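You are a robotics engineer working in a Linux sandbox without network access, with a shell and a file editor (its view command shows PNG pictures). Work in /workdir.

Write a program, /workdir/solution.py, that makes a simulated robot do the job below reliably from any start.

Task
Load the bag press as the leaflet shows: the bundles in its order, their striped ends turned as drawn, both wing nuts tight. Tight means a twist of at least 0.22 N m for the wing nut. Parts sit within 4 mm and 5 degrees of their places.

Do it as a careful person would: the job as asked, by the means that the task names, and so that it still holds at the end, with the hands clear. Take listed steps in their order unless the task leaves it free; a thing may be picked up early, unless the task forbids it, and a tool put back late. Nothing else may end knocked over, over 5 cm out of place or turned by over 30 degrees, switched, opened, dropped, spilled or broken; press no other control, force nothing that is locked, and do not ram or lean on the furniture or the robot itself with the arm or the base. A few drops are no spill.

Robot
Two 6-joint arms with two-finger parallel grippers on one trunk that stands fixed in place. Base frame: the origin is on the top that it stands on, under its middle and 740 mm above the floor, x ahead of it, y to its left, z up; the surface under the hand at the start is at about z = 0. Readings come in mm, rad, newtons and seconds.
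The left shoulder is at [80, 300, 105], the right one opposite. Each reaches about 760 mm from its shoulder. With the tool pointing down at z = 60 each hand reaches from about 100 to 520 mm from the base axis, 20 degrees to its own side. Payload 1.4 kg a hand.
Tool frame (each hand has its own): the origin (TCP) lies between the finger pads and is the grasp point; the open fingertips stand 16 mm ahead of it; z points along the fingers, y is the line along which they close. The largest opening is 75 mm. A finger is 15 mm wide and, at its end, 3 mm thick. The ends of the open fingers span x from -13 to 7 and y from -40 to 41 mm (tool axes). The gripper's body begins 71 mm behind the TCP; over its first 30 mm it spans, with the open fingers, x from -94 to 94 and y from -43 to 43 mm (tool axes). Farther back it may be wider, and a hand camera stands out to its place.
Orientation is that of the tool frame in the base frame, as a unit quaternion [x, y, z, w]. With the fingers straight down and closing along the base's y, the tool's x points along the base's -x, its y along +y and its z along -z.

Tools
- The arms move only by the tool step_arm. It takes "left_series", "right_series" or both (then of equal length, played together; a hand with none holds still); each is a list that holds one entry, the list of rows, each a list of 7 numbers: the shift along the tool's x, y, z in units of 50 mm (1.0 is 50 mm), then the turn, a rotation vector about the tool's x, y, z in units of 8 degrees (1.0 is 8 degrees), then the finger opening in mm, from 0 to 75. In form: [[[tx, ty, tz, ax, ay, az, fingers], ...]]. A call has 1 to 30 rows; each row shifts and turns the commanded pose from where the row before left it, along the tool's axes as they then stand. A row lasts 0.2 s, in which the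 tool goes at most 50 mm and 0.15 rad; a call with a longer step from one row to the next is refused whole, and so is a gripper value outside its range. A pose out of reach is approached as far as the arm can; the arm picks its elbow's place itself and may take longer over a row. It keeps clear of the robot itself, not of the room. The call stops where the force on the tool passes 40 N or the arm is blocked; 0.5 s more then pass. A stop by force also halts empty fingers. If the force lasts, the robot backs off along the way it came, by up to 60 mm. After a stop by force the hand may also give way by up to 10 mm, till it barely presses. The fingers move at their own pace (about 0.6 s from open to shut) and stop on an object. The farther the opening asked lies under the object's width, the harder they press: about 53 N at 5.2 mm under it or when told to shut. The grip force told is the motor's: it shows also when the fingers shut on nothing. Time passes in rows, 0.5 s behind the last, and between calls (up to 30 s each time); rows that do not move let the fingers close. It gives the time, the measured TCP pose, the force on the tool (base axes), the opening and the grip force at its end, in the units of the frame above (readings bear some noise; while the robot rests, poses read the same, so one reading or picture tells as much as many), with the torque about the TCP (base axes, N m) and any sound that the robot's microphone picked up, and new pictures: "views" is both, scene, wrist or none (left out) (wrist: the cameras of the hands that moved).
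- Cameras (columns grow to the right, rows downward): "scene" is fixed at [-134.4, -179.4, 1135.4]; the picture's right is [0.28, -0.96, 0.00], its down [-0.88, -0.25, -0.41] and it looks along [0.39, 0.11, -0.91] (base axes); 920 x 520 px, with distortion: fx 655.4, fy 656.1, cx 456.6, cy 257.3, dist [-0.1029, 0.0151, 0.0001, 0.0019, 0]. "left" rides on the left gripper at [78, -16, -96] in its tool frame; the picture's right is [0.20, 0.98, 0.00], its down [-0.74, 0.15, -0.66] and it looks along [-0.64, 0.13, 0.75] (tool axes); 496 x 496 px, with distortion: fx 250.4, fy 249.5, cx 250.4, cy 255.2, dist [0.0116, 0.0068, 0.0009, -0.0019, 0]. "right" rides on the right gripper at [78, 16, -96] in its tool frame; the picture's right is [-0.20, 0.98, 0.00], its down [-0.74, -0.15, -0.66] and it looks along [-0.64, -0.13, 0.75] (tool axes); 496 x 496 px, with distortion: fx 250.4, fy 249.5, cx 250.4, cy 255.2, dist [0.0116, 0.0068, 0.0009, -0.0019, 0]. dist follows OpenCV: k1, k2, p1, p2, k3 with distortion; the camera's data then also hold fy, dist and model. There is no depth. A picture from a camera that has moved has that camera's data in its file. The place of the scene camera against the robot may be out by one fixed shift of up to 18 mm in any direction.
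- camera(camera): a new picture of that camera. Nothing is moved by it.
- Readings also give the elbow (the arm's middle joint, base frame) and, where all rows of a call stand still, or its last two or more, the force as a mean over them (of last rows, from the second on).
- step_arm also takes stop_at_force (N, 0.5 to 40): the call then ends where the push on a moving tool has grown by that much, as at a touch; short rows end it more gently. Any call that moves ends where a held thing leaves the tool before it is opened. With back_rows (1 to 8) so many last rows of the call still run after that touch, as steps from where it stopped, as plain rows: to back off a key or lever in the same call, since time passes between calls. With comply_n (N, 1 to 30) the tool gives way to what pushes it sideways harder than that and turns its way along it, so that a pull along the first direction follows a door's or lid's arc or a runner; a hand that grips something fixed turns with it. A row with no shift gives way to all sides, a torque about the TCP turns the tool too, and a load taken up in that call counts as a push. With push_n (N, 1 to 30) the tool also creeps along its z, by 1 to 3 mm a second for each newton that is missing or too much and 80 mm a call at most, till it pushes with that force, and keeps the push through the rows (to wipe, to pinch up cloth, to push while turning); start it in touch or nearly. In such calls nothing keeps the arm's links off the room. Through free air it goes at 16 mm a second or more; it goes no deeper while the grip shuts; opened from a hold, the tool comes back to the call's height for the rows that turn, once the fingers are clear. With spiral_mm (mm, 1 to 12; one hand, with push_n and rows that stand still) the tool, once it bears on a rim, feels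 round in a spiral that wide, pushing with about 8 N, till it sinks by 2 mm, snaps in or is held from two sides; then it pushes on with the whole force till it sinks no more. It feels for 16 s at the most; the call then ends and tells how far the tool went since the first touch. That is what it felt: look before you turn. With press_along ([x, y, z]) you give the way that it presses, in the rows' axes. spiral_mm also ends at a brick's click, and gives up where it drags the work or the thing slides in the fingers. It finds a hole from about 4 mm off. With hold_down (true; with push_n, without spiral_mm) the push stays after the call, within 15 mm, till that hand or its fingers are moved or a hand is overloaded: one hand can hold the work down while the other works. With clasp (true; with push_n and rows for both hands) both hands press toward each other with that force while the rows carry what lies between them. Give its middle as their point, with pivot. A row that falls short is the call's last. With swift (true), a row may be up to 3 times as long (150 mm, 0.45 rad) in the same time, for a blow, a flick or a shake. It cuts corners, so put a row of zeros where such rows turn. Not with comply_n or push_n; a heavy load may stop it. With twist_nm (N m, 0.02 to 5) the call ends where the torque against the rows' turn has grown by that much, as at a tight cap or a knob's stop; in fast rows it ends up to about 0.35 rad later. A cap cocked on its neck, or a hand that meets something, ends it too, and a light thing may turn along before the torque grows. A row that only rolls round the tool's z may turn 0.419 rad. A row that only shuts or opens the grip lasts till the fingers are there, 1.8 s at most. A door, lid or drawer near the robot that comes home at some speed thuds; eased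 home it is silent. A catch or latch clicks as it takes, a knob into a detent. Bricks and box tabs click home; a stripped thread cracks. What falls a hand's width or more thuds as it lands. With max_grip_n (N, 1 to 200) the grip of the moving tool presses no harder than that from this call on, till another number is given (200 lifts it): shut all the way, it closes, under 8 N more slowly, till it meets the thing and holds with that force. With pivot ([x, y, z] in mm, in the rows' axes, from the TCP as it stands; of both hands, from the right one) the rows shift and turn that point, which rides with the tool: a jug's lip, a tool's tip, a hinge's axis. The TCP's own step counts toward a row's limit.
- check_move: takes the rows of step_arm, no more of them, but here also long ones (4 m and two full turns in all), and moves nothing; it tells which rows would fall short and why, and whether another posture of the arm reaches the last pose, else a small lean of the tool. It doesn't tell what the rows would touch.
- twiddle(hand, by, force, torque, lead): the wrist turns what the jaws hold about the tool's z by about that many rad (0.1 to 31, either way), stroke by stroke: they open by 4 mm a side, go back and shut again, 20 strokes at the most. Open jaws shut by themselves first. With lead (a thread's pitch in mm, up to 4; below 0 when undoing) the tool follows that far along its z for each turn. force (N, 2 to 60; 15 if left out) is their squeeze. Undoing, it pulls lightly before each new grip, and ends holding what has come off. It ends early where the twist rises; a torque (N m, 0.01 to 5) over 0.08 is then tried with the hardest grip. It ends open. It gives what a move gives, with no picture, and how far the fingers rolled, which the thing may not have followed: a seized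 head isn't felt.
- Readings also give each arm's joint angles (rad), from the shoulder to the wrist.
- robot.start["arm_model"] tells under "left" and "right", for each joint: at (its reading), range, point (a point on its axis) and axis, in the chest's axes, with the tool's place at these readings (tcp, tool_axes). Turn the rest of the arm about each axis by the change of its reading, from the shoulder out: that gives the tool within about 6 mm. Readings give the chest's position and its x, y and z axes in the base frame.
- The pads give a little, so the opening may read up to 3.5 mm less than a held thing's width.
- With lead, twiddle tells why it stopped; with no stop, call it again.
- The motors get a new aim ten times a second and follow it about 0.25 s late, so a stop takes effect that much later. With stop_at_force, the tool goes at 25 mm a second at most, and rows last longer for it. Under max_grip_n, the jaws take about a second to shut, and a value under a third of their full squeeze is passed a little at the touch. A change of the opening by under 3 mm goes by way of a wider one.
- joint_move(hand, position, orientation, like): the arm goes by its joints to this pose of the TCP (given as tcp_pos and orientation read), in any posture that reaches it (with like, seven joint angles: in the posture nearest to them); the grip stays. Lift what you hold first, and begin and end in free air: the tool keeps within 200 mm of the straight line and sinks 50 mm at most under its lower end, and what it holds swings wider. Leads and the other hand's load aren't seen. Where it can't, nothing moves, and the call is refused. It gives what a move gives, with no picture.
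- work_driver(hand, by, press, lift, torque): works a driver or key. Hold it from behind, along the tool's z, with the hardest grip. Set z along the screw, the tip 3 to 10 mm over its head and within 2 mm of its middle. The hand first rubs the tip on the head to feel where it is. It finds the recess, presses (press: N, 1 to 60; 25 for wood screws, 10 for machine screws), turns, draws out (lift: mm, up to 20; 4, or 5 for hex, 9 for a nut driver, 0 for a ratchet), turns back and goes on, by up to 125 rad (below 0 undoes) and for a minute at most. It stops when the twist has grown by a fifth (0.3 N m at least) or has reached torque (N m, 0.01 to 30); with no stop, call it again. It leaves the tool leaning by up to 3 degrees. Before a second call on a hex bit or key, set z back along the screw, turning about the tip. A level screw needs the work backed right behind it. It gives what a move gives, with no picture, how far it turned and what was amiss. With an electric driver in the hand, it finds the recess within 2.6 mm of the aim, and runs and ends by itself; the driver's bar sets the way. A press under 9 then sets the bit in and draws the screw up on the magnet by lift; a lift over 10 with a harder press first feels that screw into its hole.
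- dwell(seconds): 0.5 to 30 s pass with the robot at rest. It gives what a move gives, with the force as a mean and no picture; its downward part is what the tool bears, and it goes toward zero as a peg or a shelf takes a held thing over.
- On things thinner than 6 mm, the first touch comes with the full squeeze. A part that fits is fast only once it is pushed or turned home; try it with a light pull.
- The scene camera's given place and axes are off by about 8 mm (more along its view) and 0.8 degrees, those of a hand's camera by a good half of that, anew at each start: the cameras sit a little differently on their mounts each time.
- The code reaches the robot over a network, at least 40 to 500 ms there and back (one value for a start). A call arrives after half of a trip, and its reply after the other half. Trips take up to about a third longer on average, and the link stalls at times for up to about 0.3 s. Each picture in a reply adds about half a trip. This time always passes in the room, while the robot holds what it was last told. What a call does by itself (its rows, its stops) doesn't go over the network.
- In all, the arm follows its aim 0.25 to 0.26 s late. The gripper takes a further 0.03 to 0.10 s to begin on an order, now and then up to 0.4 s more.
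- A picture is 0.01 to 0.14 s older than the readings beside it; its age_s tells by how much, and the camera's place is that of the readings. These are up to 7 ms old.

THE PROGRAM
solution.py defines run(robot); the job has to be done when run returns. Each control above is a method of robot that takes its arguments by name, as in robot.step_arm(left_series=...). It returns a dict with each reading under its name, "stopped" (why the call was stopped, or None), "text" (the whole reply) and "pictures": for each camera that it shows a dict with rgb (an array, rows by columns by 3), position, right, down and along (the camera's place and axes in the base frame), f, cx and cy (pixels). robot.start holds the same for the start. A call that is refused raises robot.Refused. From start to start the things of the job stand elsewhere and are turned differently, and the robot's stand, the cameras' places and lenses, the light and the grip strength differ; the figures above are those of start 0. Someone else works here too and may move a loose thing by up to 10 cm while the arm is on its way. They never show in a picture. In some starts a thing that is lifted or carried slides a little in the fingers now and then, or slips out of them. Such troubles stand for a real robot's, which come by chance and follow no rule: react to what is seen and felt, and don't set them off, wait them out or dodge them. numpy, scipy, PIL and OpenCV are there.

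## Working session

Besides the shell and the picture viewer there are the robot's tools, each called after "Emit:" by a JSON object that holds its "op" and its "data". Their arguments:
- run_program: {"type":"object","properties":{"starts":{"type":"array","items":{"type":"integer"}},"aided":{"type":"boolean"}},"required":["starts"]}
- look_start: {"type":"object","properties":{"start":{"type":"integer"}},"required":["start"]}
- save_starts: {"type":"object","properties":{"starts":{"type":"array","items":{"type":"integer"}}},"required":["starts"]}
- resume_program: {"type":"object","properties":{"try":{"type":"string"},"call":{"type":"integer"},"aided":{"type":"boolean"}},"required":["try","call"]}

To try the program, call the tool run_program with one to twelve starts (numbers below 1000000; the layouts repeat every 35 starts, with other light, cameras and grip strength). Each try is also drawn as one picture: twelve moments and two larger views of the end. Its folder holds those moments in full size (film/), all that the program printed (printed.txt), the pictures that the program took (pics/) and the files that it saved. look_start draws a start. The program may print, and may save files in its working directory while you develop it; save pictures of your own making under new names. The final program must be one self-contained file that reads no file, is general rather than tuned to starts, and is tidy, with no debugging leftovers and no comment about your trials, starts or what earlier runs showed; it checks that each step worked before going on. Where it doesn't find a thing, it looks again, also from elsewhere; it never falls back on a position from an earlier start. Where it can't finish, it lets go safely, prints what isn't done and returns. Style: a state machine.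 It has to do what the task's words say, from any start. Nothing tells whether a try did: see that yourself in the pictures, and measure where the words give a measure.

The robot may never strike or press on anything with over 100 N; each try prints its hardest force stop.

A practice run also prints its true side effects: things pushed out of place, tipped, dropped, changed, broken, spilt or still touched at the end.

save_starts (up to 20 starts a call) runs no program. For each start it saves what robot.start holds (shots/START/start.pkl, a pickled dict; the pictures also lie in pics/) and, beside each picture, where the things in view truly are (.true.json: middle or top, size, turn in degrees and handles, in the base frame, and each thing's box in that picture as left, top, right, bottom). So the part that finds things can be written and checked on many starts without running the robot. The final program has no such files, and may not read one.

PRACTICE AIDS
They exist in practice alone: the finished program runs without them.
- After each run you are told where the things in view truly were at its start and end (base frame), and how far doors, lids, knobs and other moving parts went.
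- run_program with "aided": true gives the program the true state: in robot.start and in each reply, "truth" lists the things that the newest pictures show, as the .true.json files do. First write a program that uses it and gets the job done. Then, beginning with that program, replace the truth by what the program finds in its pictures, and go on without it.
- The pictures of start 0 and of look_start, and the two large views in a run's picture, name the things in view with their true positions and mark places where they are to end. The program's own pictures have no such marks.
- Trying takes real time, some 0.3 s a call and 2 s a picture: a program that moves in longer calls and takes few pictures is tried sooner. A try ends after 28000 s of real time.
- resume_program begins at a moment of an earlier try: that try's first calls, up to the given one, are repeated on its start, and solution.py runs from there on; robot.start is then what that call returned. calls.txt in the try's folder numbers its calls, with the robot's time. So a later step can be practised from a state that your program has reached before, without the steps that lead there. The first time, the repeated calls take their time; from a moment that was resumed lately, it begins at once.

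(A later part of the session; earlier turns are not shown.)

```bash
cd /workdir && cat src/h_job.py
```

```text
from g_arms import *
# ------------------------------------------------------------------------------------------
# The job, as a state machine: each state is a method that returns the next state.
# ------------------------------------------------------------------------------------------

SURVEY_POINTS = [(330, 60), (330, 220), (450, 120), (380, 420), (330, -80), (200, 100), (180, 420)]
DRAWN_BANDS = np.array([(-51., 227.), (152., 234.), (-51., 153.)])
AIM, HOPS = np.array([-0.4, 0.]), -np.vstack([[0, 0], circle(1.2, n=6), circle(2.2, n=10)])
TIGHT_READING = 0.65
ON_STACK, NUDGED = np.array([1, 1, 0.3, 0.003, 0.003, 0.01]), np.array([2, 2, 0, 0, 0, 0.02])
PATIENCE = collections.defaultdict(lambda: 16, survey=4, search=10, recover=12, regrip=80, stroke=80)


def read_panel(world, shot, near):
    """The colour of the bundle drawn about at near, and whether its stripe is on the right; None if that is not plain."""
    def points(middles, along, across):
        places = middles[:, None] + grid(along, across) @ [[1, -0.165], [0.4, 1]]
        return apply(inv(world.camera(shot)) @ world.leaflet.pose, on_leaflet(places))

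    def ink(middles, along, across=(-1, 1)):
        return np.log(shot.colour(shot.project(points(middles, along, across))) + 4)

    middles = near + grid(*[np.arange(-22, 23)] * 2)
    paper = ink(middles, np.outer((1, -1), (8, 10, 12, 14)).ravel()).mean(1)
    flank = ink(middles, np.outer((1, -1), (9, 13, 17, 21)).ravel(), [-6.5]).mean(1) - paper
    band = ink(middles, (-3, 0, 3)).mean(1) - paper
    best = (np.ptp(band, axis=1) - flank.mean(1)).argmax()
    middle, band = middles[[best]], band[best] - band[best].mean()
    hues = np.array([(red, 0, blue) for red, blue, _ in (TONES[colour][0] for colour in COLOURS)])
    match = unit(hues - hues.mean(1, keepdims=True)) @ band
    left, right = (np.percentile((ink(middle, sign * np.arange(15, 23))[0] - paper[best]) @ unit(band), 85) for sign in (-1, 1))
    if (flank[best].mean() < -0.5 and match.max() > 0.15 and max(left, right) > 0.04 + 2 * abs(min(left, right))
            and not world.hidden(shot, points(middle, np.arange(-24, 25, 4), [0])[0]).any()):
        return COLOURS[match.argmax()], right > left
    return None


class Step:
    """One part to be fitted: its name and its seat in the press's frame, whose x runs to the right."""

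    def __init__(self, name, seat):
        self.name, self.seat = name, seat

    def __str__(self):
        x = self.seat[0, 3]
        return f'fit the {"right " if x > 0 else "left " if x < 0 else ""}{self.name}'


class Job:
    def __init__(self, robot):
        self.robot, self.world = robot, World()
        self.note(robot.start)
        self.arms = {side: Arm(self, side) for side in SIDES}
        self.arm = self.arms['left']
        self.steps = self.part = self.carry = self.origin = self.attempt = self.offset = None
        self.axis = self.tilt = self.yaw = self.yaw_start = self.yaw_end = None
        self.shots, self.viewed, self.balked, self.to_tighten = [], [], [], []
        self.visits = collections.Counter()

    def run(self):
        """Pass from state to state.  Within one step of the job, no state is entered more often than PATIENCE allows."""
        state = self.begin
        while state:
            name = state.__name__
            self.visits[name] += 1
            try:
                state = state() if self.visits[name] <= PATIENCE[name] else self.give_up()
            except (Setback, self.robot.Refused) as trouble:
                print(f'Setback in {name}: {trouble}')
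                state = self.recover

    # What several states need.

    def note(self, reply):
        self.reply = reply
        self.world.follow({side: read_joints(reply, side) for side in SIDES})
        return reply

    @property
    def seat(self):
        return self.world.press.pose @ self.steps[0].seat

    def spaces(self, without=None):
        return {side: Space(self.world, side, without, self.balked) for side in SIDES}

    def balk(self):
        """Do not come at the part in the same way again."""
        if self.attempt:
            self.balked.append(self.attempt)
        self.attempt = None

    def park(self, side):
        if sweep(self.arms[side].joints - PARKED[side]) > 25:
            self.arms[side].travel(PARKED[side])

    def use(self, side):
        self.park(other(side))
        self.arm = self.arms[side]

    def shoot(self, camera):
        return Shot(self.robot.camera(camera=camera)['pictures'][camera], camera, self.reply)

    def look(self, thing, scene=False):
        """Learn from new pictures.  Loose parts that they do not show where expected are looked for.
        Returns whether they plainly show the thing where expected."""
        world, shots = self.world, [self.shoot(camera) for camera in [self.arm.side] + ['scene'] * scene]
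        if thing.hand and not world.find_in_fingers(shots[0], thing) and thing.long and self.carry.final:
            raise Setback(f'the {thing} lies askew in the fingers')
        loose = [part for part in world.parts if not (part.hand or part.fitted or part.pose is None)]
        for part in loose:
            world.doubt(part, 0.1 * NUDGED)
        sightings = [world.see(shot) for shot in shots]
        for part in loose:
            own = [sighting[part] for sighting in sightings]
            doubtful = any(sighting.refuted or part is thing and sighting.length > 20 for sighting in own)
            if doubtful and not any(sighting.confirmed for sighting in own):
                world.doubt(part, 2 * NUDGED)
                if not any(world.see(shot, [part])[part].likely for shot in shots):
                    part.lose()
                    world.find(shots, part)
        return any(sighting[thing].confirmed for sighting in sightings)

    def peer_at(self, point, distances, merit, sides=SIDES):
        """A hand's picture of point, from a new view that merit(tools, sights) rates well; None if there is none."""
        options = []
        for side in sides:
            space = Space(self.world, side)
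            q = space.views(point, distances)
            novelty = np.min([np.full(len(q), 500.)] + [norm(q - old) * 300 for owner, old in self.viewed if owner == side], 0)
            merits = novelty + merit(space.model.tool(q), unit(point - space.model.camera(q)[:, :3, 3]))
            options += [(value, side, posture) for value, posture in zip(merits, q) if value > 0]
        if not options:
            return None
        _, side, posture = max(options, key=lambda option: option[0])
        self.viewed.append((side, posture))
        self.use(side)
        self.arm.grip(OPEN)
        self.arm.travel(posture)
        return self.shoot(side)

    def is_bare(self, points):
        """Which points of the table some picture has shown empty."""
        bare = np.zeros(points.shape[:-1], bool)
        for shot in self.shots:
            seen = apply(inv(self.world.camera(shot)), points)
            bare |= shot.shows(seen) & (shot.tone(shot.project(seen)) == TONE['table'])
        return bare

    def find_missing(self, shots):
        for thing in self.world.things:
            if thing.pose is None:
                self.world.find(shots, thing)
        self.note(self.reply)

    # Getting to know the table and the leaflet.

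    def begin(self):
        """Lift both hands and swing them aside.  As the arms hide much, each posture gets its picture from above."""
        self.shots = [self.shoot('scene')]
        for side, arm in self.arms.items():
            arm.swing(np.r_[arm.joints[0], PARKED[side][1:]])
        for share in (1.8, 1):
            for side, arm in self.arms.items():
                arm.swing(PARKED[side] * [share, 1, 1, 1, 1, 1])
            self.shots.append(self.shoot('scene'))
        return self.survey

    def survey(self):
        """Find the things, and learn each arm's errors from pictures taken high over the table."""
        def high_up(tools, sights):
            return np.where((tools[:, 2, 3] > 225) & (tools[:, 0, 3] < 400), -400 * sights[:, 2], -np.inf)

        world = self.world = World()
        self.find_missing(self.shots)
        votes = dict.fromkeys(world.things, 0)
        for side, sign in zip(SIDES, (1, -1)):
            shots = [self.peer_at(np.array([x, sign * y, 0.]), range(350, 651, 50), high_up, [side]) for x, y in SURVEY_POINTS]
            shots = [shot for shot in shots if shot]
            self.park(side)
            world.find_mount(shots)
            sightings = [item for shot in shots for item in world.see(shot).items() if item[1].length > 20]
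            for thing, sighting in sightings:
                votes[thing] += sighting.confirmed - sighting.refuted
            if sum(sighting.confirmed for _, sighting in sightings) < max(7, 0.6 * len(sightings)):
                raise Setback(f'the {side} camera does not agree with the rest')
            self.shots += shots
        for thing in world.things:
            if votes[thing] < 0:
                thing.pose = None
        self.find_missing(self.shots)
        for y in (0, 200, -200, 100, -100, 350, -350):
            if world.leaflet.pose is None and (shot := self.peer_at(np.array([580., y, 120]), range(450, 701, 50), high_up)):
                world.see(shot)
                self.find_missing([shot])
        if world.press.pose is None or world.leaflet.pose is None:
            raise Setback('the press or the leaflet is not in sight')
        if world.press.pose[:2, 1] @ world.press.pose[:2, 3] < 0:
            world.turn_round(world.press)
        return self.calibrate

    def calibrate(self):
        """Learn each arm's errors more closely, in postures like those of the work."""
        def low_down(tools, sights):
            return np.where(tools[:, 2, 3] > 100, -500 * tools[:, 2, 2] - 300, -np.inf)

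        for side in reversed(SIDES):
            own = sorted((part.pose[:3, 3] for part in self.world.parts if part.pose is not None),
                         key=lambda point: norm(point - apply(FOOT[side], [350, 0, 0])))
            for point in [*own[:2], *apply(self.world.press.pose, [(x, 0, PRESS_TOP) for x in (-ROD_X, 0, ROD_X)])]:
                if shot := self.peer_at(point, (220, 270, 320), low_down, [side]):
                    self.world.see(shot)
                    self.find_missing([shot])
                    self.shots.append(shot)
        return self.read_leaflet

    def read_leaflet(self):
        """Read off the order of the bundles and the side of each stripe, and list the steps."""
        leaflet, layers = self.world.leaflet, []
        facing = leaflet.pose[:3, :3] @ [np.sin(60 * DEG), 0, -np.cos(60 * DEG)]
        for band in DRAWN_BANDS:
            for _ in range(4):
                shot = self.peer_at(apply(leaflet.pose, on_leaflet(band)), (230, 280, 330),
                                    lambda tools, sights: 1500 * (sights @ facing - 0.5))
                if shot and (reading := read_panel(self.world, shot, band)):
                    layers.append(reading)
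                    break
        if sorted(colour for colour, _ in layers) != sorted(COLOURS):
            raise Setback('the leaflet cannot be made out')
        print('The leaflet shows:', ', '.join(f'{colour} striped to the {SIDES[int(right)]}' for colour, right in layers))
        self.steps, z = [], PRESS_TOP
        for (colour, right), cover in zip(layers, ('board', 'board', 'beam')):
            self.steps += [Step(f'{colour} bundle', flat(0, 0, 0 if right else np.pi, z)), Step(cover, shift(z=z + HEIGHT['bundle']))]
            z += HEIGHT['bundle'] + HEIGHT[cover]
        for kind, z in (('sleeve', z), ('washer', z + HEIGHT['sleeve']), ('nut', NUT_START)):
            self.steps += [Step(kind, shift(x, 0, z)) for x in pair(ROD_X)]
        return self.next_step

    def search(self):
        """Look for the part that is needed: from above with the arms out of the way, then from elsewhere with the hands."""
        def learn(shot):
            self.world.see(shot)
            self.find_missing([shot])
            if self.part and self.part.pose is None and self.part.kind == 'bundle':
                self.world.find([shot], self.part, self.seat[2, 3])

        for side in (self.arm.side, other(self.arm.side)):
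            self.park(side)
        for part in self.world.parts:
            part.fallen |= part.pose is None
        learn(self.shoot('scene'))
        points = [np.array([x, sign * y, 0.]) for x, y in SURVEY_POINTS + [(280, 680)] for sign in (1, -1)]
        points += [*apply(self.world.press.pose, grid(pair(80), [65], [0]))]
        near = next((part.last_pose for part in (self.part, *self.world.parts)
                     if str(part) == self.steps[0].name and part.pose is None and part.last_pose is not None), self.seat)[:3, 3]
        for point in sorted([near * [1, 1, 0]] * 2 + points, key=lambda point: norm(point - near)):
            if not self.candidates() and (shot := self.peer_at(point, (250, 330, 410), lambda tools, sights: -600 * sights[:, 2])):
                learn(shot)
        self.world.ignored = []
        return self.examine if self.candidates() else self.search

    def examine(self):
        """See from several sides how a part lies that may have fallen over."""
        for part in (part for part in self.candidates() if len(part.lies) > 1):
            point, self.viewed = apply(part.pose, [0, 0, 15]), []
            shots = [self.peer_at(point, (170, 210, 250), lambda tools, sights: -600 * abs(sights[:, 2] + 0.75)) for _ in range(3)]
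            part.lose()
            part.fallen = not self.world.find([shot for shot in shots if shot], part) or part.toppled
            self.note(self.reply)
        return self.plan

    # Bringing a part to its seat.

    def candidates(self):
        """The parts that could serve for the present step, the nearest first."""
        parts = [part for part in self.world.parts if str(part) == self.steps[0].name and not part.fitted and part.pose is not None]
        return sorted(parts, key=lambda part: norm(part.pose[:2, 3] - self.seat[:2, 3]))

    def next_step(self):
        self.visits.clear()
        self.balked, self.viewed = [], []
        self.part = self.attempt = None
        return self.examine if self.steps else self.reach_nut if self.to_tighten else self.finish

    def plan(self):
        """Choose the part, the hand and the hold, with a free way there and on to the goal."""
        if not self.candidates():
            return self.search
        if self.visits['plan'] > 4:
            self.balk()
        for part in self.candidates():
            for _ in range(5):
                spaces = self.spaces(part)
                carry = plan_carry(spaces, part, self.seat, self.is_bare)
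                if carry is None:
                    break
                space, width = spaces[carry.side], span(part.kind, carry.hold)
                start, goal = space.model.joints(np.array([shift(z=HOVER) @ part.pose, carry.at(carry.top)]) @ carry.hold)
< truncated lines 298-335 >
...ind, carry.hold) + SPARE)
        self.arm.travel(self.attempt[1])
        if not self.all_as_it_was(scene=part.long):
            return self.plan
        if not self.arm.may_reach(part.pose @ carry.hold):
            self.balk()
            return self.plan
        return self.descend

    def all_as_it_was(self, scene=False):
        """Look whether the part, and what lies about it, is still where the plan had it."""
        part = self.part
        before = {thing: thing.pose for thing in self.world.parts
                  if thing.pose is not None and norm(thing.pose[:3, 3] - part.pose[:3, 3]) < 250}
        self.world.doubt(part, NUDGED * [1, 1, 1, 1, 1, 1 if part.long else 4])
        self.look(part, scene)
        return all(thing.pose is not None and norm(thing.pose[:3, 3] - was[:3, 3]) < 5 for thing, was in before.items()) and (
            part.round or gap(part.pose, before[part])[1] < (3 if part.long else 6) * DEG)

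    def descend(self):
        """Bring the fingertips down to just over the part, then beside it, looking each time."""
        arm, part, hold = self.arm, self.part, self.carry.hold
        over = HEIGHT[part.kind] - TIP_HEIGHT[part.kind] + 5
        hover = arm.tool
        arm.line(shift(z=over + 8) @ part.pose @ hold, shift(z=over) @ part.pose @ hold)
        if self.all_as_it_was():
            goal = part.pose @ hold
            arm.creep(shift(z=[over, over / 2, 3, 0]) @ goal, within=1.2)
            if arm.tool[2, 3] > goal[2, 3] + 3:
                raise Setback('the hand does not get down to the part')
            arm.creep(goal[None], within=2.)
            if self.all_as_it_was():
                return self.take
        arm.line(shift(z=hover[2, 3] - arm.tool[2, 3]) @ arm.tool)
        return self.plan

    def grips(self, hold):
        width, kind = self.arm.reading('gripper_width'), self.part.kind
        return (WIDTH[kind] if self.part.long else span(kind, hold)) - 6 < width < span(kind, hold) + 3

    def take(self):
        """Shut the fingers on the part and lift it, away from whatever it may touch."""
        arm, part = self.arm, self.part
        arm.grip(0)
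        if not self.grips(self.carry.hold):
            raise Setback('the fingers missed the part')
        self.world.pinch(part, arm.side)
        self.origin = Space(self.world, arm.side).way_off(part, span(part.kind, part.hold)) @ part.pose
        self.visits['bring'] = 0
        arm.line(*shift(z=[8, HOVER]) @ self.origin @ part.hold)
        if on_stack(self.origin):
            arm.rise(ENTRY - part.pose[2, 3])
        self.look(part, scene=part.long)
        return self.bring

    def way(self, heights):
        """The tool's poses that hold the part at these heights over its goal."""
        return self.offset @ self.carry.at(heights) @ self.part.hold

    def bring(self):
        """Carry the part to over its goal, as it now lies in the fingers; if it will not do so, back to where it lay."""
        arm, part, hold = self.arm, self.part, self.part.hold
        space, carry = Space(self.world, arm.side), self.carry
        if carry.final:
            (_, carry), = ways_to_seat(space, part.kind, self.seat, hold[None])
        if carry is None or self.visits['bring'] > 3:
            carry = Carry(space, hold, self.origin, final=False)
        self.carry, self.offset = carry, np.eye(4)
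        arm.travel(arm.model.upward(arm.model.joints(self.way(carry.top)), HEADROOM * carry.final)[-1])
        self.look(part, scene=part.long)
        if not carry.final:
            return self.lower
        if np.greater(gap(hold, part.hold), (4, 2.5 * DEG)).any():
            return self.bring
        arm.swing(arm.model.joints(self.way(carry.top)))
        if part.kind == 'bundle':
            return self.lower
        self.look(part, scene=part.long)
        return self.thread

    def press_down(self, z):
        """Command the part down to the height z, whatever it meets on the way."""
        tools = self.way(np.linspace(self.part.pose[2, 3], z, 5))
        self.arm.shove(tools[[1, 2, 3, 4, 4]] @ inv(tools[0]))

    def sinks_to(self, z):
        """Press the part down to the height z.  Returns whether each of its holes follows."""
        part = self.part
        self.press_down(z)
        self.look(part, scene=part.long)
        return apply(part.pose, [(x * part.long, 0, 0) for x in pair(ROD_X)])[:, 2].max() < z + 3.8

    def passes(self, ledge, hops):
        """Feel the part past a ledge: where it stands on it, lift it and try a little aside.  Returns whether it is past."""
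        depths = [ledge - 6] if self.part.kind == 'nut' else [ledge - 6, max(ledge - 14, self.seat[2, 3] - 1)]
        for self.offset in shift(*hops.T):
            tools = self.way(ledge + np.array([7, 4, 2.5, 1]))
            self.arm.line(shift(z=tools[2, 2, 3] - self.arm.tool[2, 3]) @ self.arm.tool, tools[0], step=5)
            self.arm.creep(tools)
            if all(self.sinks_to(z) for z in depths):
                return True
        return False

    def thread(self):
        """Work the part onto the rods' tops, and over the step where their threads end."""
        part, middle = self.part, AIM
        for ledge, reach in ((ROD_TOP, 1.), (THREAD_END, 0.7)):
            if ledge > self.seat[2, 3] and not self.passes(ledge, middle + HOPS * reach * (1.6 if part.long else 1)):
                self.visits['bring'] += 2
                raise Setback(f'the {part} does not go onto the rods')
            middle = (AIM + (part.pose - self.seat)[:2, 3]) / 2
        return self.start_nut if part.kind == 'nut' else self.lower

    def lower(self):
        """Bring the part down onto what is to bear it."""
        arm, part, carry = self.arm, self.part, self.carry
        z, aimed = carry.goal[2, 3], part.kind == 'bundle' and carry.final
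        if part.pose[2, 3] > z + 12:
            heights = np.linspace(min(part.pose[2, 3], carry.top), z + (20 if aimed else 8), 6)[1:]
            arm.line(*self.way(heights), step=12, stop_at_force=20 if carry.final else 35)
        if aimed:
            self.look(part, scene=True)
            arm.line(self.way(z + 8), step=6)
            arm.creep(self.way(z + np.array([8, 5, 2, -0.5])))
        else:
            self.press_down(z - 1)
        if carry.final and abs(part.pose[2, 3] - z) > 3:
            raise Setback(f'the {part} does not come to rest at its height')
        return self.release

    def release(self):
        """Let go and rise."""
        arm, part, carry = self.arm, self.part, self.carry
        z, width = carry.goal[2, 3], span(part.kind, part.hold)
        tools = self.way(np.linspace(z, min(carry.top, z + 90), 5))
        self.world.place(part, flat(*part.pose[:2, 3], yaw_of(part.pose), z), ON_STACK)
        part.fitted, self.attempt = carry.final, None
        arm.grip(width + SPARE)
        arm.line(*tools[1:] @ inv(tools[0]) @ arm.tool, step=25)
        part.fitted &= self.look(part, scene=part.long)
        return self.inspect if carry.final else self.examine

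    def inspect(self):
        """End the step.  What no rod holds, or was not plainly seen on one, is first checked from the side."""
        part, along = self.part, self.seat[:3, 0]
        if part.kind == 'bundle' or not part.fitted:
            for _ in range(3):
                shot = self.peer_at(apply(part.pose, [0, 0, HEIGHT[part.kind] + 3]), (190, 230, 270),
                                    lambda tools, sights: 1500 * (0.5 - abs(sights @ along)), [self.arm.side])
                self.world.doubt(part, NUDGED)
                if self.world.see(shot := shot or self.shoot('scene'))[part].confirmed:
                    break
            else:
                part.lose()
            part.fitted = part.pose is not None and (
                part.kind != 'bundle' or np.less(gap(part.pose, self.seat), (2.5, 3 * DEG)).all())
            if not part.fitted:
                return self.search if part.pose is None else self.plan
        if part.kind == 'nut':
            self.to_tighten = [part] + self.to_tighten + [part] * len(self.to_tighten)
        self.steps.pop(0)
        return self.next_step

    # The nuts.

    def start_nut(self):
        """Give the nut its first turn with the hand that brought it."""
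        nut, opening = self.part, span('nut', self.part.hold) + SPARE
        self.axis, angles = self.seat[:2, 3], -np.arange(1, 21) * 6 * DEG
        free = Space(self.world, self.arm.side).rate(self.screwing(angles) @ self.arm.tool, shift(z=[0, 5]), opening, 'stack') > 0
        nut.fitted = True
        if count := np.argmin(np.r_[free, False]):
            self.arm.shove(self.screwing(angles[:count]), twist_nm=0.35)
        self.let_go_of_nut(opening)
        self.arm.rise(15)
        nut.fitted = self.look(nut)
        return self.inspect

    def screwing(self, angles):
        """The motions of the nut along its thread."""
        return flat(*self.axis, angles, LEAD * angles / (2 * np.pi)) @ shift(*-self.axis)

    def let_go_of_nut(self, opening):
        nut = self.part
        self.world.place(nut, flat(*self.axis, yaw_of(nut.pose), np.clip(nut.pose[2, 3], NUT_HOME, NUT_START)), ON_STACK * [0.3, 0.3, 1, 1, 1, 15])
        self.arm.grip(opening)

    def nut_grasp(self, yaws):
        """The tool round the nut at yaws: low on the hub, or higher on the wings' tips where these lie across."""
        across = abs(wrap(yaws - yaw_of(self.part.pose), np.pi)) > 45 * DEG
        return flat(*self.axis, yaws, self.part.pose[2, 3]) @ grasp(np.where(across, WING_TIPS, HUB_TIPS), self.tilt + 0 * yaws)

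    def reach_nut(self):
        """Bring the hand that turns the nut best down round it, open."""
        nut = self.part = self.to_tighten[0]
        rods = apply(self.world.press.pose, [(x, 0, 0) for x in pair(ROD_X)])[:, :2]
        self.axis = rods[norm(rods - nut.pose[:2, 3]).argmin()]
        strokes = plan_strokes(self.spaces(nut), nut)
        if strokes is None:
            self.balked = []
            raise Setback('no hand can turn the nut')
        side, self.tilt, self.yaw_end, self.yaw_start = strokes
        self.use(side)
        self.arm.grip(AROUND_WINGS)
        self.yaw = (self.yaw_start + self.yaw_end) / 2
        tool = self.nut_grasp(np.array(self.yaw))
        self.attempt = side, self.arm.model.upward(self.arm.model.joints(tool), 15)[-1]
        self.arm.travel(self.attempt[1])
        self.arm.line(tool, step=6)
        return self.regrip

    def regrip(self):
        """See how the wings stand, swing back as far as a grip on the hub or on the wings' tips allows, and shut."""
        arm, nut = self.arm, self.part
        self.look(nut)
        yaws = np.arange(self.yaw_start, self.yaw_end, -DEG)
        askew = abs(wrap(yaws - yaw_of(nut.pose), np.pi))
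        yaw = yaws[((askew < 20 * DEG) | (askew > 83 * DEG)).argmax()]
        tools = self.nut_grasp(np.linspace(self.yaw, yaw, int(abs(yaw - self.yaw) / 0.125) + 2)[1:])
        arm.relax()
        arm.run(arm.model.joints(tools))
        arm.relax()
        self.yaw = yaw
        arm.grip(0)
        if not self.grips(inv(nut.pose) @ tools[-1]):
            self.world.doubt(nut, [0, 0, 0, 0, 0, 0.4])
            raise Setback('the fingers missed the nut')
        self.world.place(nut, nut.pose, ON_STACK, arm.side)
        return self.stroke

    def turn_nut(self, angles, **options):
        before = self.arm.tool
        reply = self.arm.shove(self.screwing(angles), **options)
        self.yaw += yaw_of(self.arm.tool @ inv(before))
        return reply

    def stroke(self):
        """Turn the nut clockwise as far as the arm reaches, or till the twist rises."""
        rows = int((self.yaw - self.yaw_end) / (6 * DEG)) + 1
        if self.turn_nut(np.linspace(0, self.yaw_end - self.yaw, rows + 1)[1:], twist_nm=0.35)['stopped']:
            return self.tighten
        self.let_go_of_nut(AROUND_WINGS)
        return self.regrip

    def tighten(self):
        """Go on in small steps till the twist is well over what is asked, and let go without turning back."""
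        arm, nut = self.arm, self.part
        while arm.reading('ft_torque')[2] < TIGHT_READING and self.yaw > self.yaw_end:
            self.turn_nut(np.array([-1, -2, -2]) * DEG)
        tight = arm.reading('ft_torque')[2] >= TIGHT_READING
        self.let_go_of_nut(AROUND_WINGS)
        if not tight:
            return self.regrip
        self.look(nut)
        if nut.pose[2, 3] > NUT_HOME + 2:
            raise Setback('the nut sticks before it is down')
        arm.rise(15)
        self.to_tighten.pop(0)
        return self.next_step

    # Trouble and the end.

    def get_clear(self):
        """Open the fingers, if they are shut, and rise."""
        arm, part = self.arm, self.part
        if arm.opening == 0:
            arm.grip(span(part.kind, self.carry.hold) + SPARE if self.steps else AROUND_WINGS)
        arm.rise(min(HOVER, 260 - arm.tool[2, 3]))

    def recover(self):
        """Get clear, work out where the part is, and take up the step again."""
        arm, part = self.arm, self.part
        self.note(self.robot.dwell(seconds=1))
        if arm.load and not part.fitted and self.grips(part.hold):
            arm.rise(self.carry.top - part.pose[2, 3])
            return self.bring
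        if arm.load and part.fitted:
            self.let_go_of_nut(0)
        if arm.load:
            seat = self.seat
            if norm(part.pose[:2, 3] - seat[:2, 3]) < 30:
                self.world.place(part, flat(*seat[:2, 3], yaw_of(part.pose), seat[2, 3]), ON_STACK * [2, 2, 1, 1, 1, 5])
                self.get_clear()
                return self.inspect
            part.lose()
        else:
            self.balk()
        self.get_clear()
        if not self.steps:
            return self.begin if self.steps is None else self.next_step if part is None else self.reach_nut
        if part and part.fitted:
            return self.inspect
        if part:
            part.lose()
        return self.search

    def give_up(self):
        """Set down what is held, get clear as far as may be, and say what is left undone."""
        def set_down():
            if (part := self.arm.load) and not part.fitted:
                self.arm.line(shift(z=-part.pose[2, 3]) @ self.arm.tool, stop_at_force=10)

        def leave():
            if self.arm.load:
                self.arm.load.lose()
            self.park(self.arm.side)

        for move in (set_down, self.get_clear, leave):
            with contextlib.suppress(Setback, self.robot.Refused):
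                move()
        print('Not done:', 'the whole job' if self.steps is None else ', '.join([*map(str, self.steps), 'tighten the nuts']))

    def finish(self):
        for side in (self.arm.side, other(self.arm.side)):
            self.park(side)
        print('The press is loaded and both nuts are tight.')


def run(robot):
    Job(robot).run()
```

```bash
cd /workdir && sed -n 290,340p src/h_job.py; cat dev/replay.py; cat dev/x32.py; ls runs | tail -15
```

```text
        for part in self.candidates():
            for _ in range(5):
                spaces = self.spaces(part)
                carry = plan_carry(spaces, part, self.seat, self.is_bare)
                if carry is None:
                    break
                space, width = spaces[carry.side], span(part.kind, carry.hold)
                start, goal = space.model.joints(np.array([shift(z=HOVER) @ part.pose, carry.at(carry.top)]) @ carry.hold)
                part.hold, self.attempt = carry.hold, (carry.side, start)
                lifted = space.model.upward(start, free_height(part.pose) - part.pose[2, 3] - HOVER)[-1]
                if space.route(lifted, space.model.upward(goal, HEADROOM)[-1], width, part) is not None:
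                    self.part, self.carry = part, carry
                    return self.approach
                self.balk()
        self.balked, self.part = [], self.candidates()[0]
        return self.drag

    def drag(self):
        """No grip reaches the part.  What lies flat is drawn into the open, what stands on its edge is tipped over.
        Either way, the next search passes over its present place."""
        part = self.part
        drag = plan_drag(self.spaces(part), part, self.is_bare) if part.kind == 'washer' or part.toppled else None
        if drag is None:
            self.world.ignored += part.bulk()
            raise Setback(f'no hand can fetch the {part}')
        side, touch, way = drag
        self.use(side)
        arm = self.arm
        arm.grip(1)
        arm.travel(arm.model.joints(shift(z=HOVER) @ part.pose @ touch))
        if not (part.on_edge or self.all_as_it_was()):
            return self.plan
        arm.line(shift(z=12) @ part.pose @ touch)
        arm.creep(shift(z=[10, 5, 1]) @ part.pose @ touch, within=1.2)
        arm.shove(shift(*np.linspace(0 * way, way, 12).T) @ shift(z=-3))
        arm.rise(HOVER)
        self.world.ignored += part.bulk()
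        part.pose = shift(*way) @ part.pose
        part.lose()
        return self.search

    def approach(self):
        """Hover over the part and make sure that it still lies where it was seen."""
        part, carry = self.part, self.carry
        self.use(carry.side)
        self.arm.grip(span(part.kind, carry.hold) + SPARE)
        self.arm.travel(self.attempt[1])
        if not self.all_as_it_was(scene=part.long):
            return self.plan
        if not self.arm.may_reach(part.pose @ carry.hold):
            self.balk()
from vt import *
from h_job import *
import glob
def rundir(r): return sorted(glob.glob(f"/workdir/runs/{r}*"),key=len)[0] if not r.startswith('/') else r
def world_of(d):
    w=World(); w.errors,w.cov,w.joints=d['errors'],d['cov'],d['joints']
    for t,x in zip(w.things,d['things']): t.pose,t.hand,t.hold,t.fitted=x
    return w
def picfile(r,n):
    cams=[int(l.split()[0]) for l in open(f'{r}/calls.txt') if l.split()[-1]=='camera']
    files=sorted((f for f in glob.glob(f'{r}/pics/*.png') if '/000_' not in f),key=lambda f:int(f.split('/')[-1].split('_')[0]))
    return files[len(files)-len(cams)+cams.index(n)]
def load(r,n):
    r=rundir(r); d=pickle.load(open(f'{r}/w{n:04d}.pkl','rb')); c=d['camera']; f=picfile(r,n); assert c in f,(c,f)
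    p=json.load(open(f[:-3]+'json')); p['rgb']=cv2.imread(f)[...,::-1]
    import d_pictures; old=d_pictures.read_joints; d_pictures.read_joints=lambda reply,side:d['sj'][side]
    sh=Shot(p,c,{k+'_gripper_width':v for k,v in d['so'].items()}); d_pictures.read_joints=old
    return world_of(d),sh
import pickle,numpy as np
np.set_printoptions(precision=2,suppress=True,linewidth=200)
R=sum((pickle.load(open(f'/workdir/tmp/ends{k}.pkl','rb')) for k in (0,1)),[])
print(len(R))
for r in R:
    o=r[5][0]
    if o[4]>12 and (o[5]<.35 or o[6]>.4): print(*r[:4],'S' if r[4] else 'h',np.array(o[1:],float))
046_start1043
047_start1016
048_start1016
049_start2030
049_start2032
049_start2034
049_start2035
049_start2037
049_start2039
049_start2040
049_start2047
049_start2050
049_start2053
049_start2059
049_start2062
```

```bash
cd /workdir && cat src/c_shapes.py; cat dev/z_debug.py
```

```text
from b_kinematics import *
# ------------------------------------------------------------------------------------------
# Shapes, for finding things in pictures and for keeping clear of them.
# A part's frame lies in the middle of its underside, with x along its length.
# ------------------------------------------------------------------------------------------


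class Solid:
    """A convex body: its face planes, and points along its edges with the two faces that meet there."""

    def __init__(self, corners, step=10., tones=0):
        hull = ConvexHull(corners)
        self.tones, self.corners, self.area = tones, hull.points[hull.vertices], hull.area
        self.planes = np.unique(hull.equations.round(5), axis=0)
        self.middle = (hull.min_bound + hull.max_bound) / 2
        self.radius = norm(self.corners - self.middle).max()
        rows = []
        for i, k in itertools.product(range(len(hull.simplices)), range(3)):
            j = hull.neighbors[i, k]
            a, b = hull.points[np.delete(hull.simplices[i], k)]
            one, other = hull.equations[[i, j], :3]
            if i < j and one @ other < 0.9999 and norm(b - a) > 0.5:
                n = max(round(norm(b - a) / step), 1)
                along = (b - a) / n * np.sign(np.cross(one, other) @ (b - a))
                rows += [[a + (b - a) * (m + 0.5) / n, along, one, other] for m in range(n)]
        self.edge, self.along, self.face_a, self.face_b = np.swapaxes(rows, 0, 1)
        self.points = np.vstack([self.corners, self.edge])

    def distance(self, points):
        return (self.planes[:, :3] @ points.reshape(-1, 3).T + self.planes[:, 3:]).max(0).reshape(points.shape[:-1])

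    def outline(self, eye):
        """Points and directions of the edges that bound the body as seen from eye."""
        a, b = (((eye - self.edge) * face).sum(1) > 0 for face in (self.face_a, self.face_b))
        return self.edge[a != b], (self.along * np.where(a, 1, -1)[:, None])[a != b]

    def hides(self, eye, points, margin=-0.3):
        """Which points lie behind or inside the body, grown by margin."""
        outside = self.planes[:, :3] @ eye + self.planes[:, 3] - margin
        rate = (points - eye) @ self.planes[:, :3].T
        at = -outside / np.where(abs(rate) < 1e-9, 1e-9, rate)
        return np.where(rate < 0, at, 0).max(1).clip(0) < np.where(rate >= 0, at, 1).min(1).clip(max=1)


def box(x, y, z, step=10., tones=0):
    return Solid(grid(x, y, z), step, tones)


def prism(outline, z, step=10., tones=0):
    return Solid([[*p, h] for p in outline for h in z], step, tones)


def circle(radius, x=0., n=24):
    a = np.arange(n) * 2 * np.pi / n
    return np.c_[x + radius * np.cos(a), radius * np.sin(a)]


def pair(half):
    return -half, half


ROD_X, ROD_TOP, THREAD_END, ROD_RADIUS, PRESS_TOP = 115., 176., 136., 5., 30.
NUT_START, NUT_HOME, LEAD, STRIPE_X = 172., 163., 1.5, 71.
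HEIGHT = {'bundle': 20., 'board': 9., 'beam': 18., 'sleeve': 30., 'washer': 8., 'nut': 26.}
WIDTH = {'bundle': 52., 'board': 54., 'beam': 54., 'sleeve': 22., 'washer': 34., 'nut': 21.}
LENGTH = {'bundle': 180., 'board': 270., 'beam': 280., 'sleeve': 22., 'washer': 34., 'nut': 54.}
LONG, SMALL, ROUND = ('bundle', 'board', 'beam'), ('sleeve', 'washer', 'nut'), ('sleeve', 'washer')

BULK = {kind: [box(pair(LENGTH[kind] / 2), pair(WIDTH[kind] / 2), (0, HEIGHT[kind]))] for kind in HEIGHT}
BULK.update({kind: [prism(circle(WIDTH[kind] / 2 + 0.5, n=8), (0, HEIGHT[kind]))] for kind in ROUND})
BULK['press'] = [box(pair(145), pair(45), (0, PRESS_TOP)), box(pair(165), pair(12), (0, 6))]
BULK['press'] += [prism(circle(ROD_RADIUS + 0.5, x, 6), (PRESS_TOP, ROD_TOP)) for x in pair(ROD_X)]
BULK['ream'] = [box(pair(150), pair(100), (0, 30), 20)]
BULK['leaflet'] = [Solid([[x, y, z] for y in pair(211) for x, z in ((-1, 0), (195, 0), (147, 267), (160, 267))], 20)]

TOPPLED = {kind: [shift(x, 0, z) @ spin(1, lean * DEG) @ spin(2, turn * DEG) for x, z, lean, turn in ways] for kind, ways in (
    ('sleeve', [(-15, 11, 90, 90)]), ('washer', [(-4, 17, 90, 90)]),
    ('nut', [(-14, 10.5, 90, 73), (-14, 10.5, 90, 90), (-14, 10.5, 90, 107), (-14, 16.6, 125.5, 90), (0, 25.3, 180, 90)]))}

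TRUNK = [(np.eye(4), solid) for solid in (
    prism(circle(52, n=12), (0, 50), 20), prism(circle(36, n=8), (50, 105), 20),
    Solid([[*p, z] for x, z in ((0, 105), (-100, 700)) for p in circle(22, x, 6)], 20))]
TRUNK += [(FOOT[side], solid) for side in SIDES
          for solid in (box(pair(46), pair(110), (-10, 32), 20), prism(circle(46, n=8), (0, 140), 20))]
LINK_BULK = [box(pair(36), pair(42), (-35, 300), 30), box((-75, 36), pair(38), (-35, 285), 30),
             box((-106, 36), pair(33), (-10, 106), 20)]


def hand_bulk(side):
    y = CAMERA[side][1, 3]
    lens = apply(pose(CAMERA[side][:3, :3], [85, y, -110]), grid(*[pair(12.5)] * 3))
    stalk = np.vstack([[x, u, z] + grid([0], pair(5), pair(5)) for x, u, z in ((-14, 0, -123), (80, y, -112))])
    return [box((-96, 7), pair(48), (-84, -58)), box((-100, -70), pair(15), (-108, -84)),
            prism(circle(33, -CRANK, 6), (-200, -84), 20), Solid(lens), Solid(stalk)]


def mirrored(corners):
    """A left finger's body and its mirror image, each with the way that it slides to open."""
    return [(sign, Solid(np.array(corners) * [1, sign, 1])) for sign in (1, -1)]


FINGER_EDGE = np.array([(7, 13.3, -25), (7, 7.4, -10.5), (7, 2.7, 16), (7, 0, 16), (-5.2, 0, 16), (-29, 0, -15)])
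HAND_BULK = {side: hand_bulk(side) for side in SIDES}
FINGER_BULK = mirrored([(7, 0, 16), (-6, 0, 16), (7, 3.5, 16), (-6, 3.5, 16), (7, 0, -42), (-95, 0, -42), (7, 22, -42), (-95, 14, -42)])
FINGER_BULK += mirrored([(x, y, z) for x, y in ((7, 0), (7, 35), (-95, 0), (-95, 27)) for z in (-66, -39)])


def body_of(side, frames, opening):
    """The poses and solids of an arm's links, hand and fingers."""
    tool = frames[-1]
    return (list(zip(frames, LINK_BULK)) + [(tool, solid) for solid in HAND_BULK[side]]
            + [(tool @ shift(y=sign * opening / 2), solid) for sign, solid in FINGER_BULK])


def on_stack(place):
    return place[2, 3] > PRESS_TOP - 3


def separation(T, solid, U, other, limit):
    """The gaps between a solid at the poses T and another at U, where they are under limit."""
    M = inv(U) @ T
    gaps = np.full(len(M), float(limit))
    near = other.distance(apply(M, solid.middle[None])[:, 0]) < solid.radius + limit
    if near.any():
        near[near] = solid.distance(apply(inv(M[near]), other.middle[None])[:, 0]) < other.radius + limit
    if near.any():
        gaps[near] = np.minimum(other.distance(apply(M[near], solid.points)).min(1),
                                solid.distance(apply(inv(M[near]), other.points)).min(1)).clip(max=limit)
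    return gaps


TONES = {'table': [(-.18, -.13, 100), (-.2, -.14, 72)], 'grey': [(.02, -.02, 180), (0., -.01, 105)],
         'black': [(-.01, -.02, 65), (-.07, -.05, 50), (-.17, -.14, 36), (0., -.05, 25), (.17, -.19, 21)],
         'pine': [(.21, -.37, 145), (.2, -.44, 110)], 'oak': [(.32, -.3, 90), (.22, -.3, 48), (.36, -.4, 70)],
         'orange': [(.58, -.77, 115), (.48, -.62, 130)], 'purple': [(.35, .6, 105), (.22, .36, 130)],
         'pink': [(.44, .15, 145), (.3, .1, 165)], 'brass': [(.15, -.6, 90), (.02, -.55, 55), (.12, -.9, 60), (.2, -.75, 130)]}
TONE = {name: 1 << k for k, name in enumerate([*TONES, 'darker', 'shiny', 'known'])}
COLOURS = ('orange', 'purple', 'pink')
WOOD, PLAIN = TONE['pine'] | TONE['oak'], TONE['grey'] | TONE['black']


def on_leaflet(places):
    """Points of the leaning sheet, from how far they lie to the right of its middle and up from its lower edge."""
    return np.asarray(places) @ [[0, -1, 0], [np.cos(60 * DEG), 0, np.sin(60 * DEG)]]


@functools.lru_cache
def looks(kind, colour, toppled):
    """The solids that make up a thing's picture.  Those without tones only hide what is behind them.
    A washer mirrors the table, except where it faces upward."""
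    def hole(radius, x=0., z=HEIGHT.get(kind)):
        return prism(circle(radius, x, 16), (z - 0.02, z), tones=TONE['darker'])

    if kind == 'bundle':
        flap = [(x, y) for x, half in ((-17.5, 26), (-74, 26), (-90, 10)) for y in pair(half)]
        return [box(pair(17.5), pair(26), (0, 20), 6, TONE[colour]), box((STRIPE_X - 6, STRIPE_X + 6), pair(25.5), (19.98, 20), 6, TONE[colour]),
                box((17.5, 90), pair(26), (0, 20), 6, PLAIN), prism(flap, (0, 20), 6, PLAIN)]
    if kind in ('board', 'beam'):
        return [Solid(BULK[kind][0].corners, 6, TONE['pine' if kind == 'board' else 'oak']), hole(6, ROD_X), hole(6, -ROD_X)]
    if kind == 'sleeve':
        return [prism(circle(11), (0, 30), 3, TONE['black'] | TONE['darker'])]
    if kind == 'washer':
        rim, body = circle(16.9), prism(circle(16.9, n=12), (0, 8))
        if toppled:
            return [prism(rim[4:9], (0, 8), 3, TONE['grey'] | TONE['shiny']), body]
        return [prism(rim, (7.98, 8), 3, PLAIN | TONE['shiny']), hole(5.5), body]
    if kind == 'nut':
        wing = [(9, 2), (19.3, 5.5), (24, 10.8), (26.8, 15.5), (25.4, 22.8), (23, 25.3), (16.2, 25), (9, 11.8)]
        return [prism(circle(10.5), (0, 13.8), 3, TONE['brass']), hole(5.2, z=13.8)] + [
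            Solid([(sign * x, y, z) for x, z in wing for y in pair(2.3)], 3, TONE['brass']) for sign in (1, -1)]
    if kind == 'press':
        base = [grid(pair(145 - bevel), pair(45 - bevel), [z]) for bevel, z in ((2, 0), (0, 2), (0, 27), (3, PRESS_TOP))]
        return [Solid(np.vstack(base), 8, TONE['oak']), BULK['press'][1]] + [
            Solid([[*p, z] for less, z in ((0, PRESS_TOP), (0, ROD_TOP - 1), (1, ROD_TOP)) for p in circle(ROD_RADIUS - less, x)], 6, PLAIN)
            for x in pair(ROD_X)]
    if kind == 'leaflet':
        base = [(-197, 216), (-185, 229), (-109, 216), (-109, 208), (-118, 196), (-197, 210)]
        layers = (base, 0.1, WOOD), (grid((112, 192), (35, 60)), 0.1, WOOD), (grid(pair(211), (0, 303)), 2, TONE['grey'])
        return [Solid(np.vstack([on_leaflet(outline) + [x, 0, 0] for x in (0, depth)]), 12, tones) for outline, depth, tones in layers]
    return [box(x, pair(100), (0, 30), 15, tones) for x, tones in ((pair(20), WOOD), ((20, 150), PLAIN), ((-150, -20), PLAIN))]


class Thing:
    """Something on the table.  Its pose is None while it is not known where it is; its last place on the table is still avoided."""

    def __init__(self, kind, colour=None):
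        self.kind, self.colour = kind, colour
        self.pose = self.last_pose = self.hand = self.hold = None
        self.fitted, self.round, self.long, self.small = kind == 'press', kind in ROUND, kind in LONG, kind in SMALL
        self.edge_noise, self.sureness, self.fallen = 3. if kind in ('leaflet', 'ream') else 0.6, 0, False

    def __str__(self):
        return f'{self.colour} {self.kind}' if self.colour else self.kind

    @property
    def toppled(self):
        return self.pose is not None and bool(lean_of(self.pose) > 45 * DEG)

    @property
    def on_edge(self):
        return self.kind == 'washer' and self.toppled

    @property
    def looks(self):
        return looks(self.kind, self.colour, self.toppled)

    @property
    def lies(self):
        """The ways in which it may rest on the table: upright, or after a fall also toppled."""
        return [np.eye(4), *TOPPLED.get(self.kind, [])] if self.fallen else [np.eye(4)]

    def lose(self):
        if self.pose is not None:
            self.last_pose = self.pose
        self.pose = self.hand = None

    def outline(self, eye):
        """Points, directions and tones of the edges that show from eye."""
        pieces = []
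        for solid in (solid for solid in self.looks if solid.tones):
            points, along = solid.outline(eye)
            shown = np.ones(len(points), bool)
            for twin in (twin for twin in self.looks if twin is not solid and twin.tones == solid.tones):
                shown &= ~twin.hides(eye, 2 * points - eye)
            pieces.append((points[shown], along[shown], np.full(shown.sum(), solid.tones)))
        return [np.concatenate(column) for column in zip(*pieces)]

    def bulk(self):
        place = self.last_pose if self.pose is None else self.pose
        return [] if place is None or self.pose is None and on_stack(place) else [(place, solid) for solid in BULK[self.kind]]




# ---- development harness ----
import time, pickle, traceback, builtins
np.set_printoptions(precision=1, suppress=True, linewidth=200)
OUT = open('out.txt', 'w'); TRUTH = {}; LAST = [0]; RESUME = None; COUNT = [0]; SHOWN = []
KIND = {'press board': 'board', 'top beam': 'beam', 'spacer sleeve': 'sleeve', 'thick washer': 'washer', 'wing nut': 'nut', 'blotting paper ream': 'ream'}
def say(*a): builtins.print(*a, file=OUT, flush=True)
def print(*a):
    say('PRINT', *a)
    if not str(a[0]).startswith('The leaflet shows: orange striped to the right, purple striped to the left, pink striped to the right'): builtins.print(*a)
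def overlay(w, shot):
    im = (255 * (np.clip(shot.rgb[..., ::-1], 0, 255) / 255) ** .8).astype(np.uint8).copy()
    th = [t for t in w.things if t.pose is not None]
    if th:
        z = np.zeros(len(w.cov)); o, p, a, t = w.outlines(shot, th, z)
        if len(o):
            for u in shot.project(apply(w.in_view(shot, th, z)[o], p[:, None])[:, 0]): cv2.circle(im, tuple((u * 8).round().astype(int).tolist()), 5, (0, 0, 255), -1, cv2.LINE_AA, 3)
    return im
_note, _see, _find, _shoot, _run = Job.note, World.see, World.find, Job.shoot, Arm.run
def note(s, r):
    return _note(s, r)
class Counted:
    def __init__(s, robot): s.robot, s.start, s.Refused = robot, robot.start, robot.Refused; COUNT[0] = 1
    def __getattr__(s, name):
        def f(**kw):
            COUNT[0] += 1; r = getattr(s.robot, name)(**kw)
            if name == 'check_move' and 'short' in r['text']: say('   CHECK', r['text'][:200])
            if name not in ('camera', 'check_move'): LAST[0] = COUNT[0] - 1
            if r.get('truth') and r.get('pictures'): TRUTH[name == 'camera' and kw['camera']] = TRUTH['now'] = r['truth']
            return r
        return f
def shoot(s, camera):
    x = _shoot(s, camera); x.n = COUNT[0] - 1; dump(s.world, x); return x
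def dump(w, shot): pickle.dump(dict(world_state(w), camera=shot.camera, sj=shot.joints, so=shot.opening), open(f'w{shot.n:04d}.pkl', 'wb'))
def see(w, shot, things=None):
    if things is None: dump(w, shot)
    before = {t: (t.hold if t.hand else t.pose) for t in w.things}; g = _see(w, shot, things)
    if things is None:
        o = []
        for t, a in g.items():
            if a.length > 20 and (not a.confirmed or t is JOB[0].part) and t.edge_noise < 1:
                o.append(f'{str(t)[:3]}{"!" if a.refuted else "" if a.confirmed else "?"}({a.length:.0f},{a.found:.2f},{a.bare:.2f})')
        t = JOB[0].part; d = ''
        if t and before.get(t) is not None and t.pose is not None:
            d = untwist(before[t] @ inv(t.hold) if t.hand else inv(before[t]) @ t.pose) * [1, 1, 1, 57, 57, 57]
            d = f'{d} sd {np.sqrt(np.diag(w.cov)[w.block[t]].clip(0)) * [1, 1, 1, 57, 57, 57]}'
        say('   see', shot.n, shot.camera, sum(a.confirmed for a in g.values()), *o, d)
        cv2.imwrite(f'v{shot.n:04d}.jpg', overlay(w, shot))
    return g
_fif = World.find_in_fingers
def fif(w, shot, t):
    h = t.hold; ok = _fif(w, shot, t); d = untwist(h @ inv(t.hold)) * [1, 1, 1, 57, 57, 57]
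    if not ok or abs(d).max() > 1e-6: say('   SLID' if ok else '   UNSEEN', shot.n, d)
    return ok
World.find_in_fingers = fif
def find(w, shots, t, *a):
    ok = _find(w, shots, t, *a)
    if not ok or JOB[0].steps: say('   find', t, len(shots), t.pose[:2, 3] if ok else None)
    return ok
def arun(a, postures, **kw):
    try: return _run(a, postures, **kw)
    finally:
        r = a.job.reply; t = a.load
        say('     .', COUNT[0] - 1, a.side[0], len(postures), 'at', (t.pose if t else a.tool)[:3, 3], 'lag', a.tool[:3, 3] - a.model.tool(np.array(postures[-1]))[:3, 3], 'F', np.array(a.reading('force')), 'Mz', a.reading('ft_torque')[2], 'w', a.reading('gripper_width'), r['stopped'] or '')
Job.note, World.see, World.find, Job.shoot, Arm.run = note, see, find, shoot, arun
def rel(job, t):
    """the part in the press frame: estimated, and true if aided"""
    e = untwist(inv(job.world.press.pose) @ t.pose) * [1, 1, 1, 57, 57, 57]
    c = [x for x in TRUTH.get('now', []) if KIND.get(x['name'], x['name']) == str(t)]
    c = min(c, key=lambda x: norm(np.array(x['centre']) - t.pose[:3, 3])) if c else None
    return f'{t} {t.pose[:3, 3]} rel {e}' + (f' true {c["centre"]} {c["yaw"]} {c["tilt"]} {c["foot_top_z"][0]}' if c else '')
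def traced(name, f):
    def g(s):
        t = s.part
        say(name.upper(), COUNT[0] - 1, 't', s.reply['t'], 'cpu %.0f' % time.process_time(), rel(s, t) if t and t.pose is not None else '')
        if name == 'approach': c = s.carry; say('   carry', c.side, c.final, untwist(inv(DOWN) @ c.hold) * [1, 1, 1, 57, 57, 57], c.goal[:3, 3], 'roll %.0f' % (c.roll / DEG))
        if name == 'next_step': snapshot(s, name)
        return f(s)
    g.__name__ = name; return g
def world_state(w):
    return dict(errors=w.errors.copy(), cov=w.cov.copy(), joints=dict(w.joints), things=[(t.pose, t.hand, t.hold, t.fitted) for t in w.things])
def snapshot(s, name):
    pickle.dump(dict(world_state(s.world), state=name, steps=[(x.name, x.seat) for x in s.steps], tight=[s.world.things.index(t) for t in s.to_tighten], side=s.arm.side,
                     arms={k: (a.command, a.opening) for k, a in s.arms.items()}), open(f's{LAST[0]:04d}.pkl', 'wb'))
def restore(s, d):
    w = s.world; w.errors, w.cov, w.joints = d['errors'], d['cov'], d['joints']
    for t, x in zip(w.things, d['things']): t.pose, t.hand, t.hold, t.fitted = x
    s.steps = [Step(*x) for x in d['steps']]; s.to_tighten = [w.things[k] for k in d['tight']]; s.arm = s.arms[d['side']]
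    for k, a in s.arms.items(): a.command, a.opening = d['arms'][k]
    s.shots = [s.shoot('scene')]; s.begin = s.next_step
for _n in 'begin survey calibrate read_leaflet search examine drag next_step plan approach descend take bring thread lower release inspect start_nut reach_nut regrip stroke tighten recover give_up finish'.split():
    if hasattr(Job, _n): setattr(Job, _n, traced(_n, getattr(Job, _n)))
JOB = []
def run(robot):
    JOB.append(Job(Counted(robot)))
    try:
        if RESUME:
            import base64, zlib
            COUNT[0] = RESUME[0] + 1; restore(JOB[0], pickle.loads(zlib.decompress(base64.b64decode(RESUME[1]))))
        JOB[0].run()
    except Exception:
        say(traceback.format_exc()); builtins.print('CRASH', traceback.format_exc()[-300:])
    builtins.print('t', JOB[0].reply['t'], 'cpu %.0f' % time.process_time())
```

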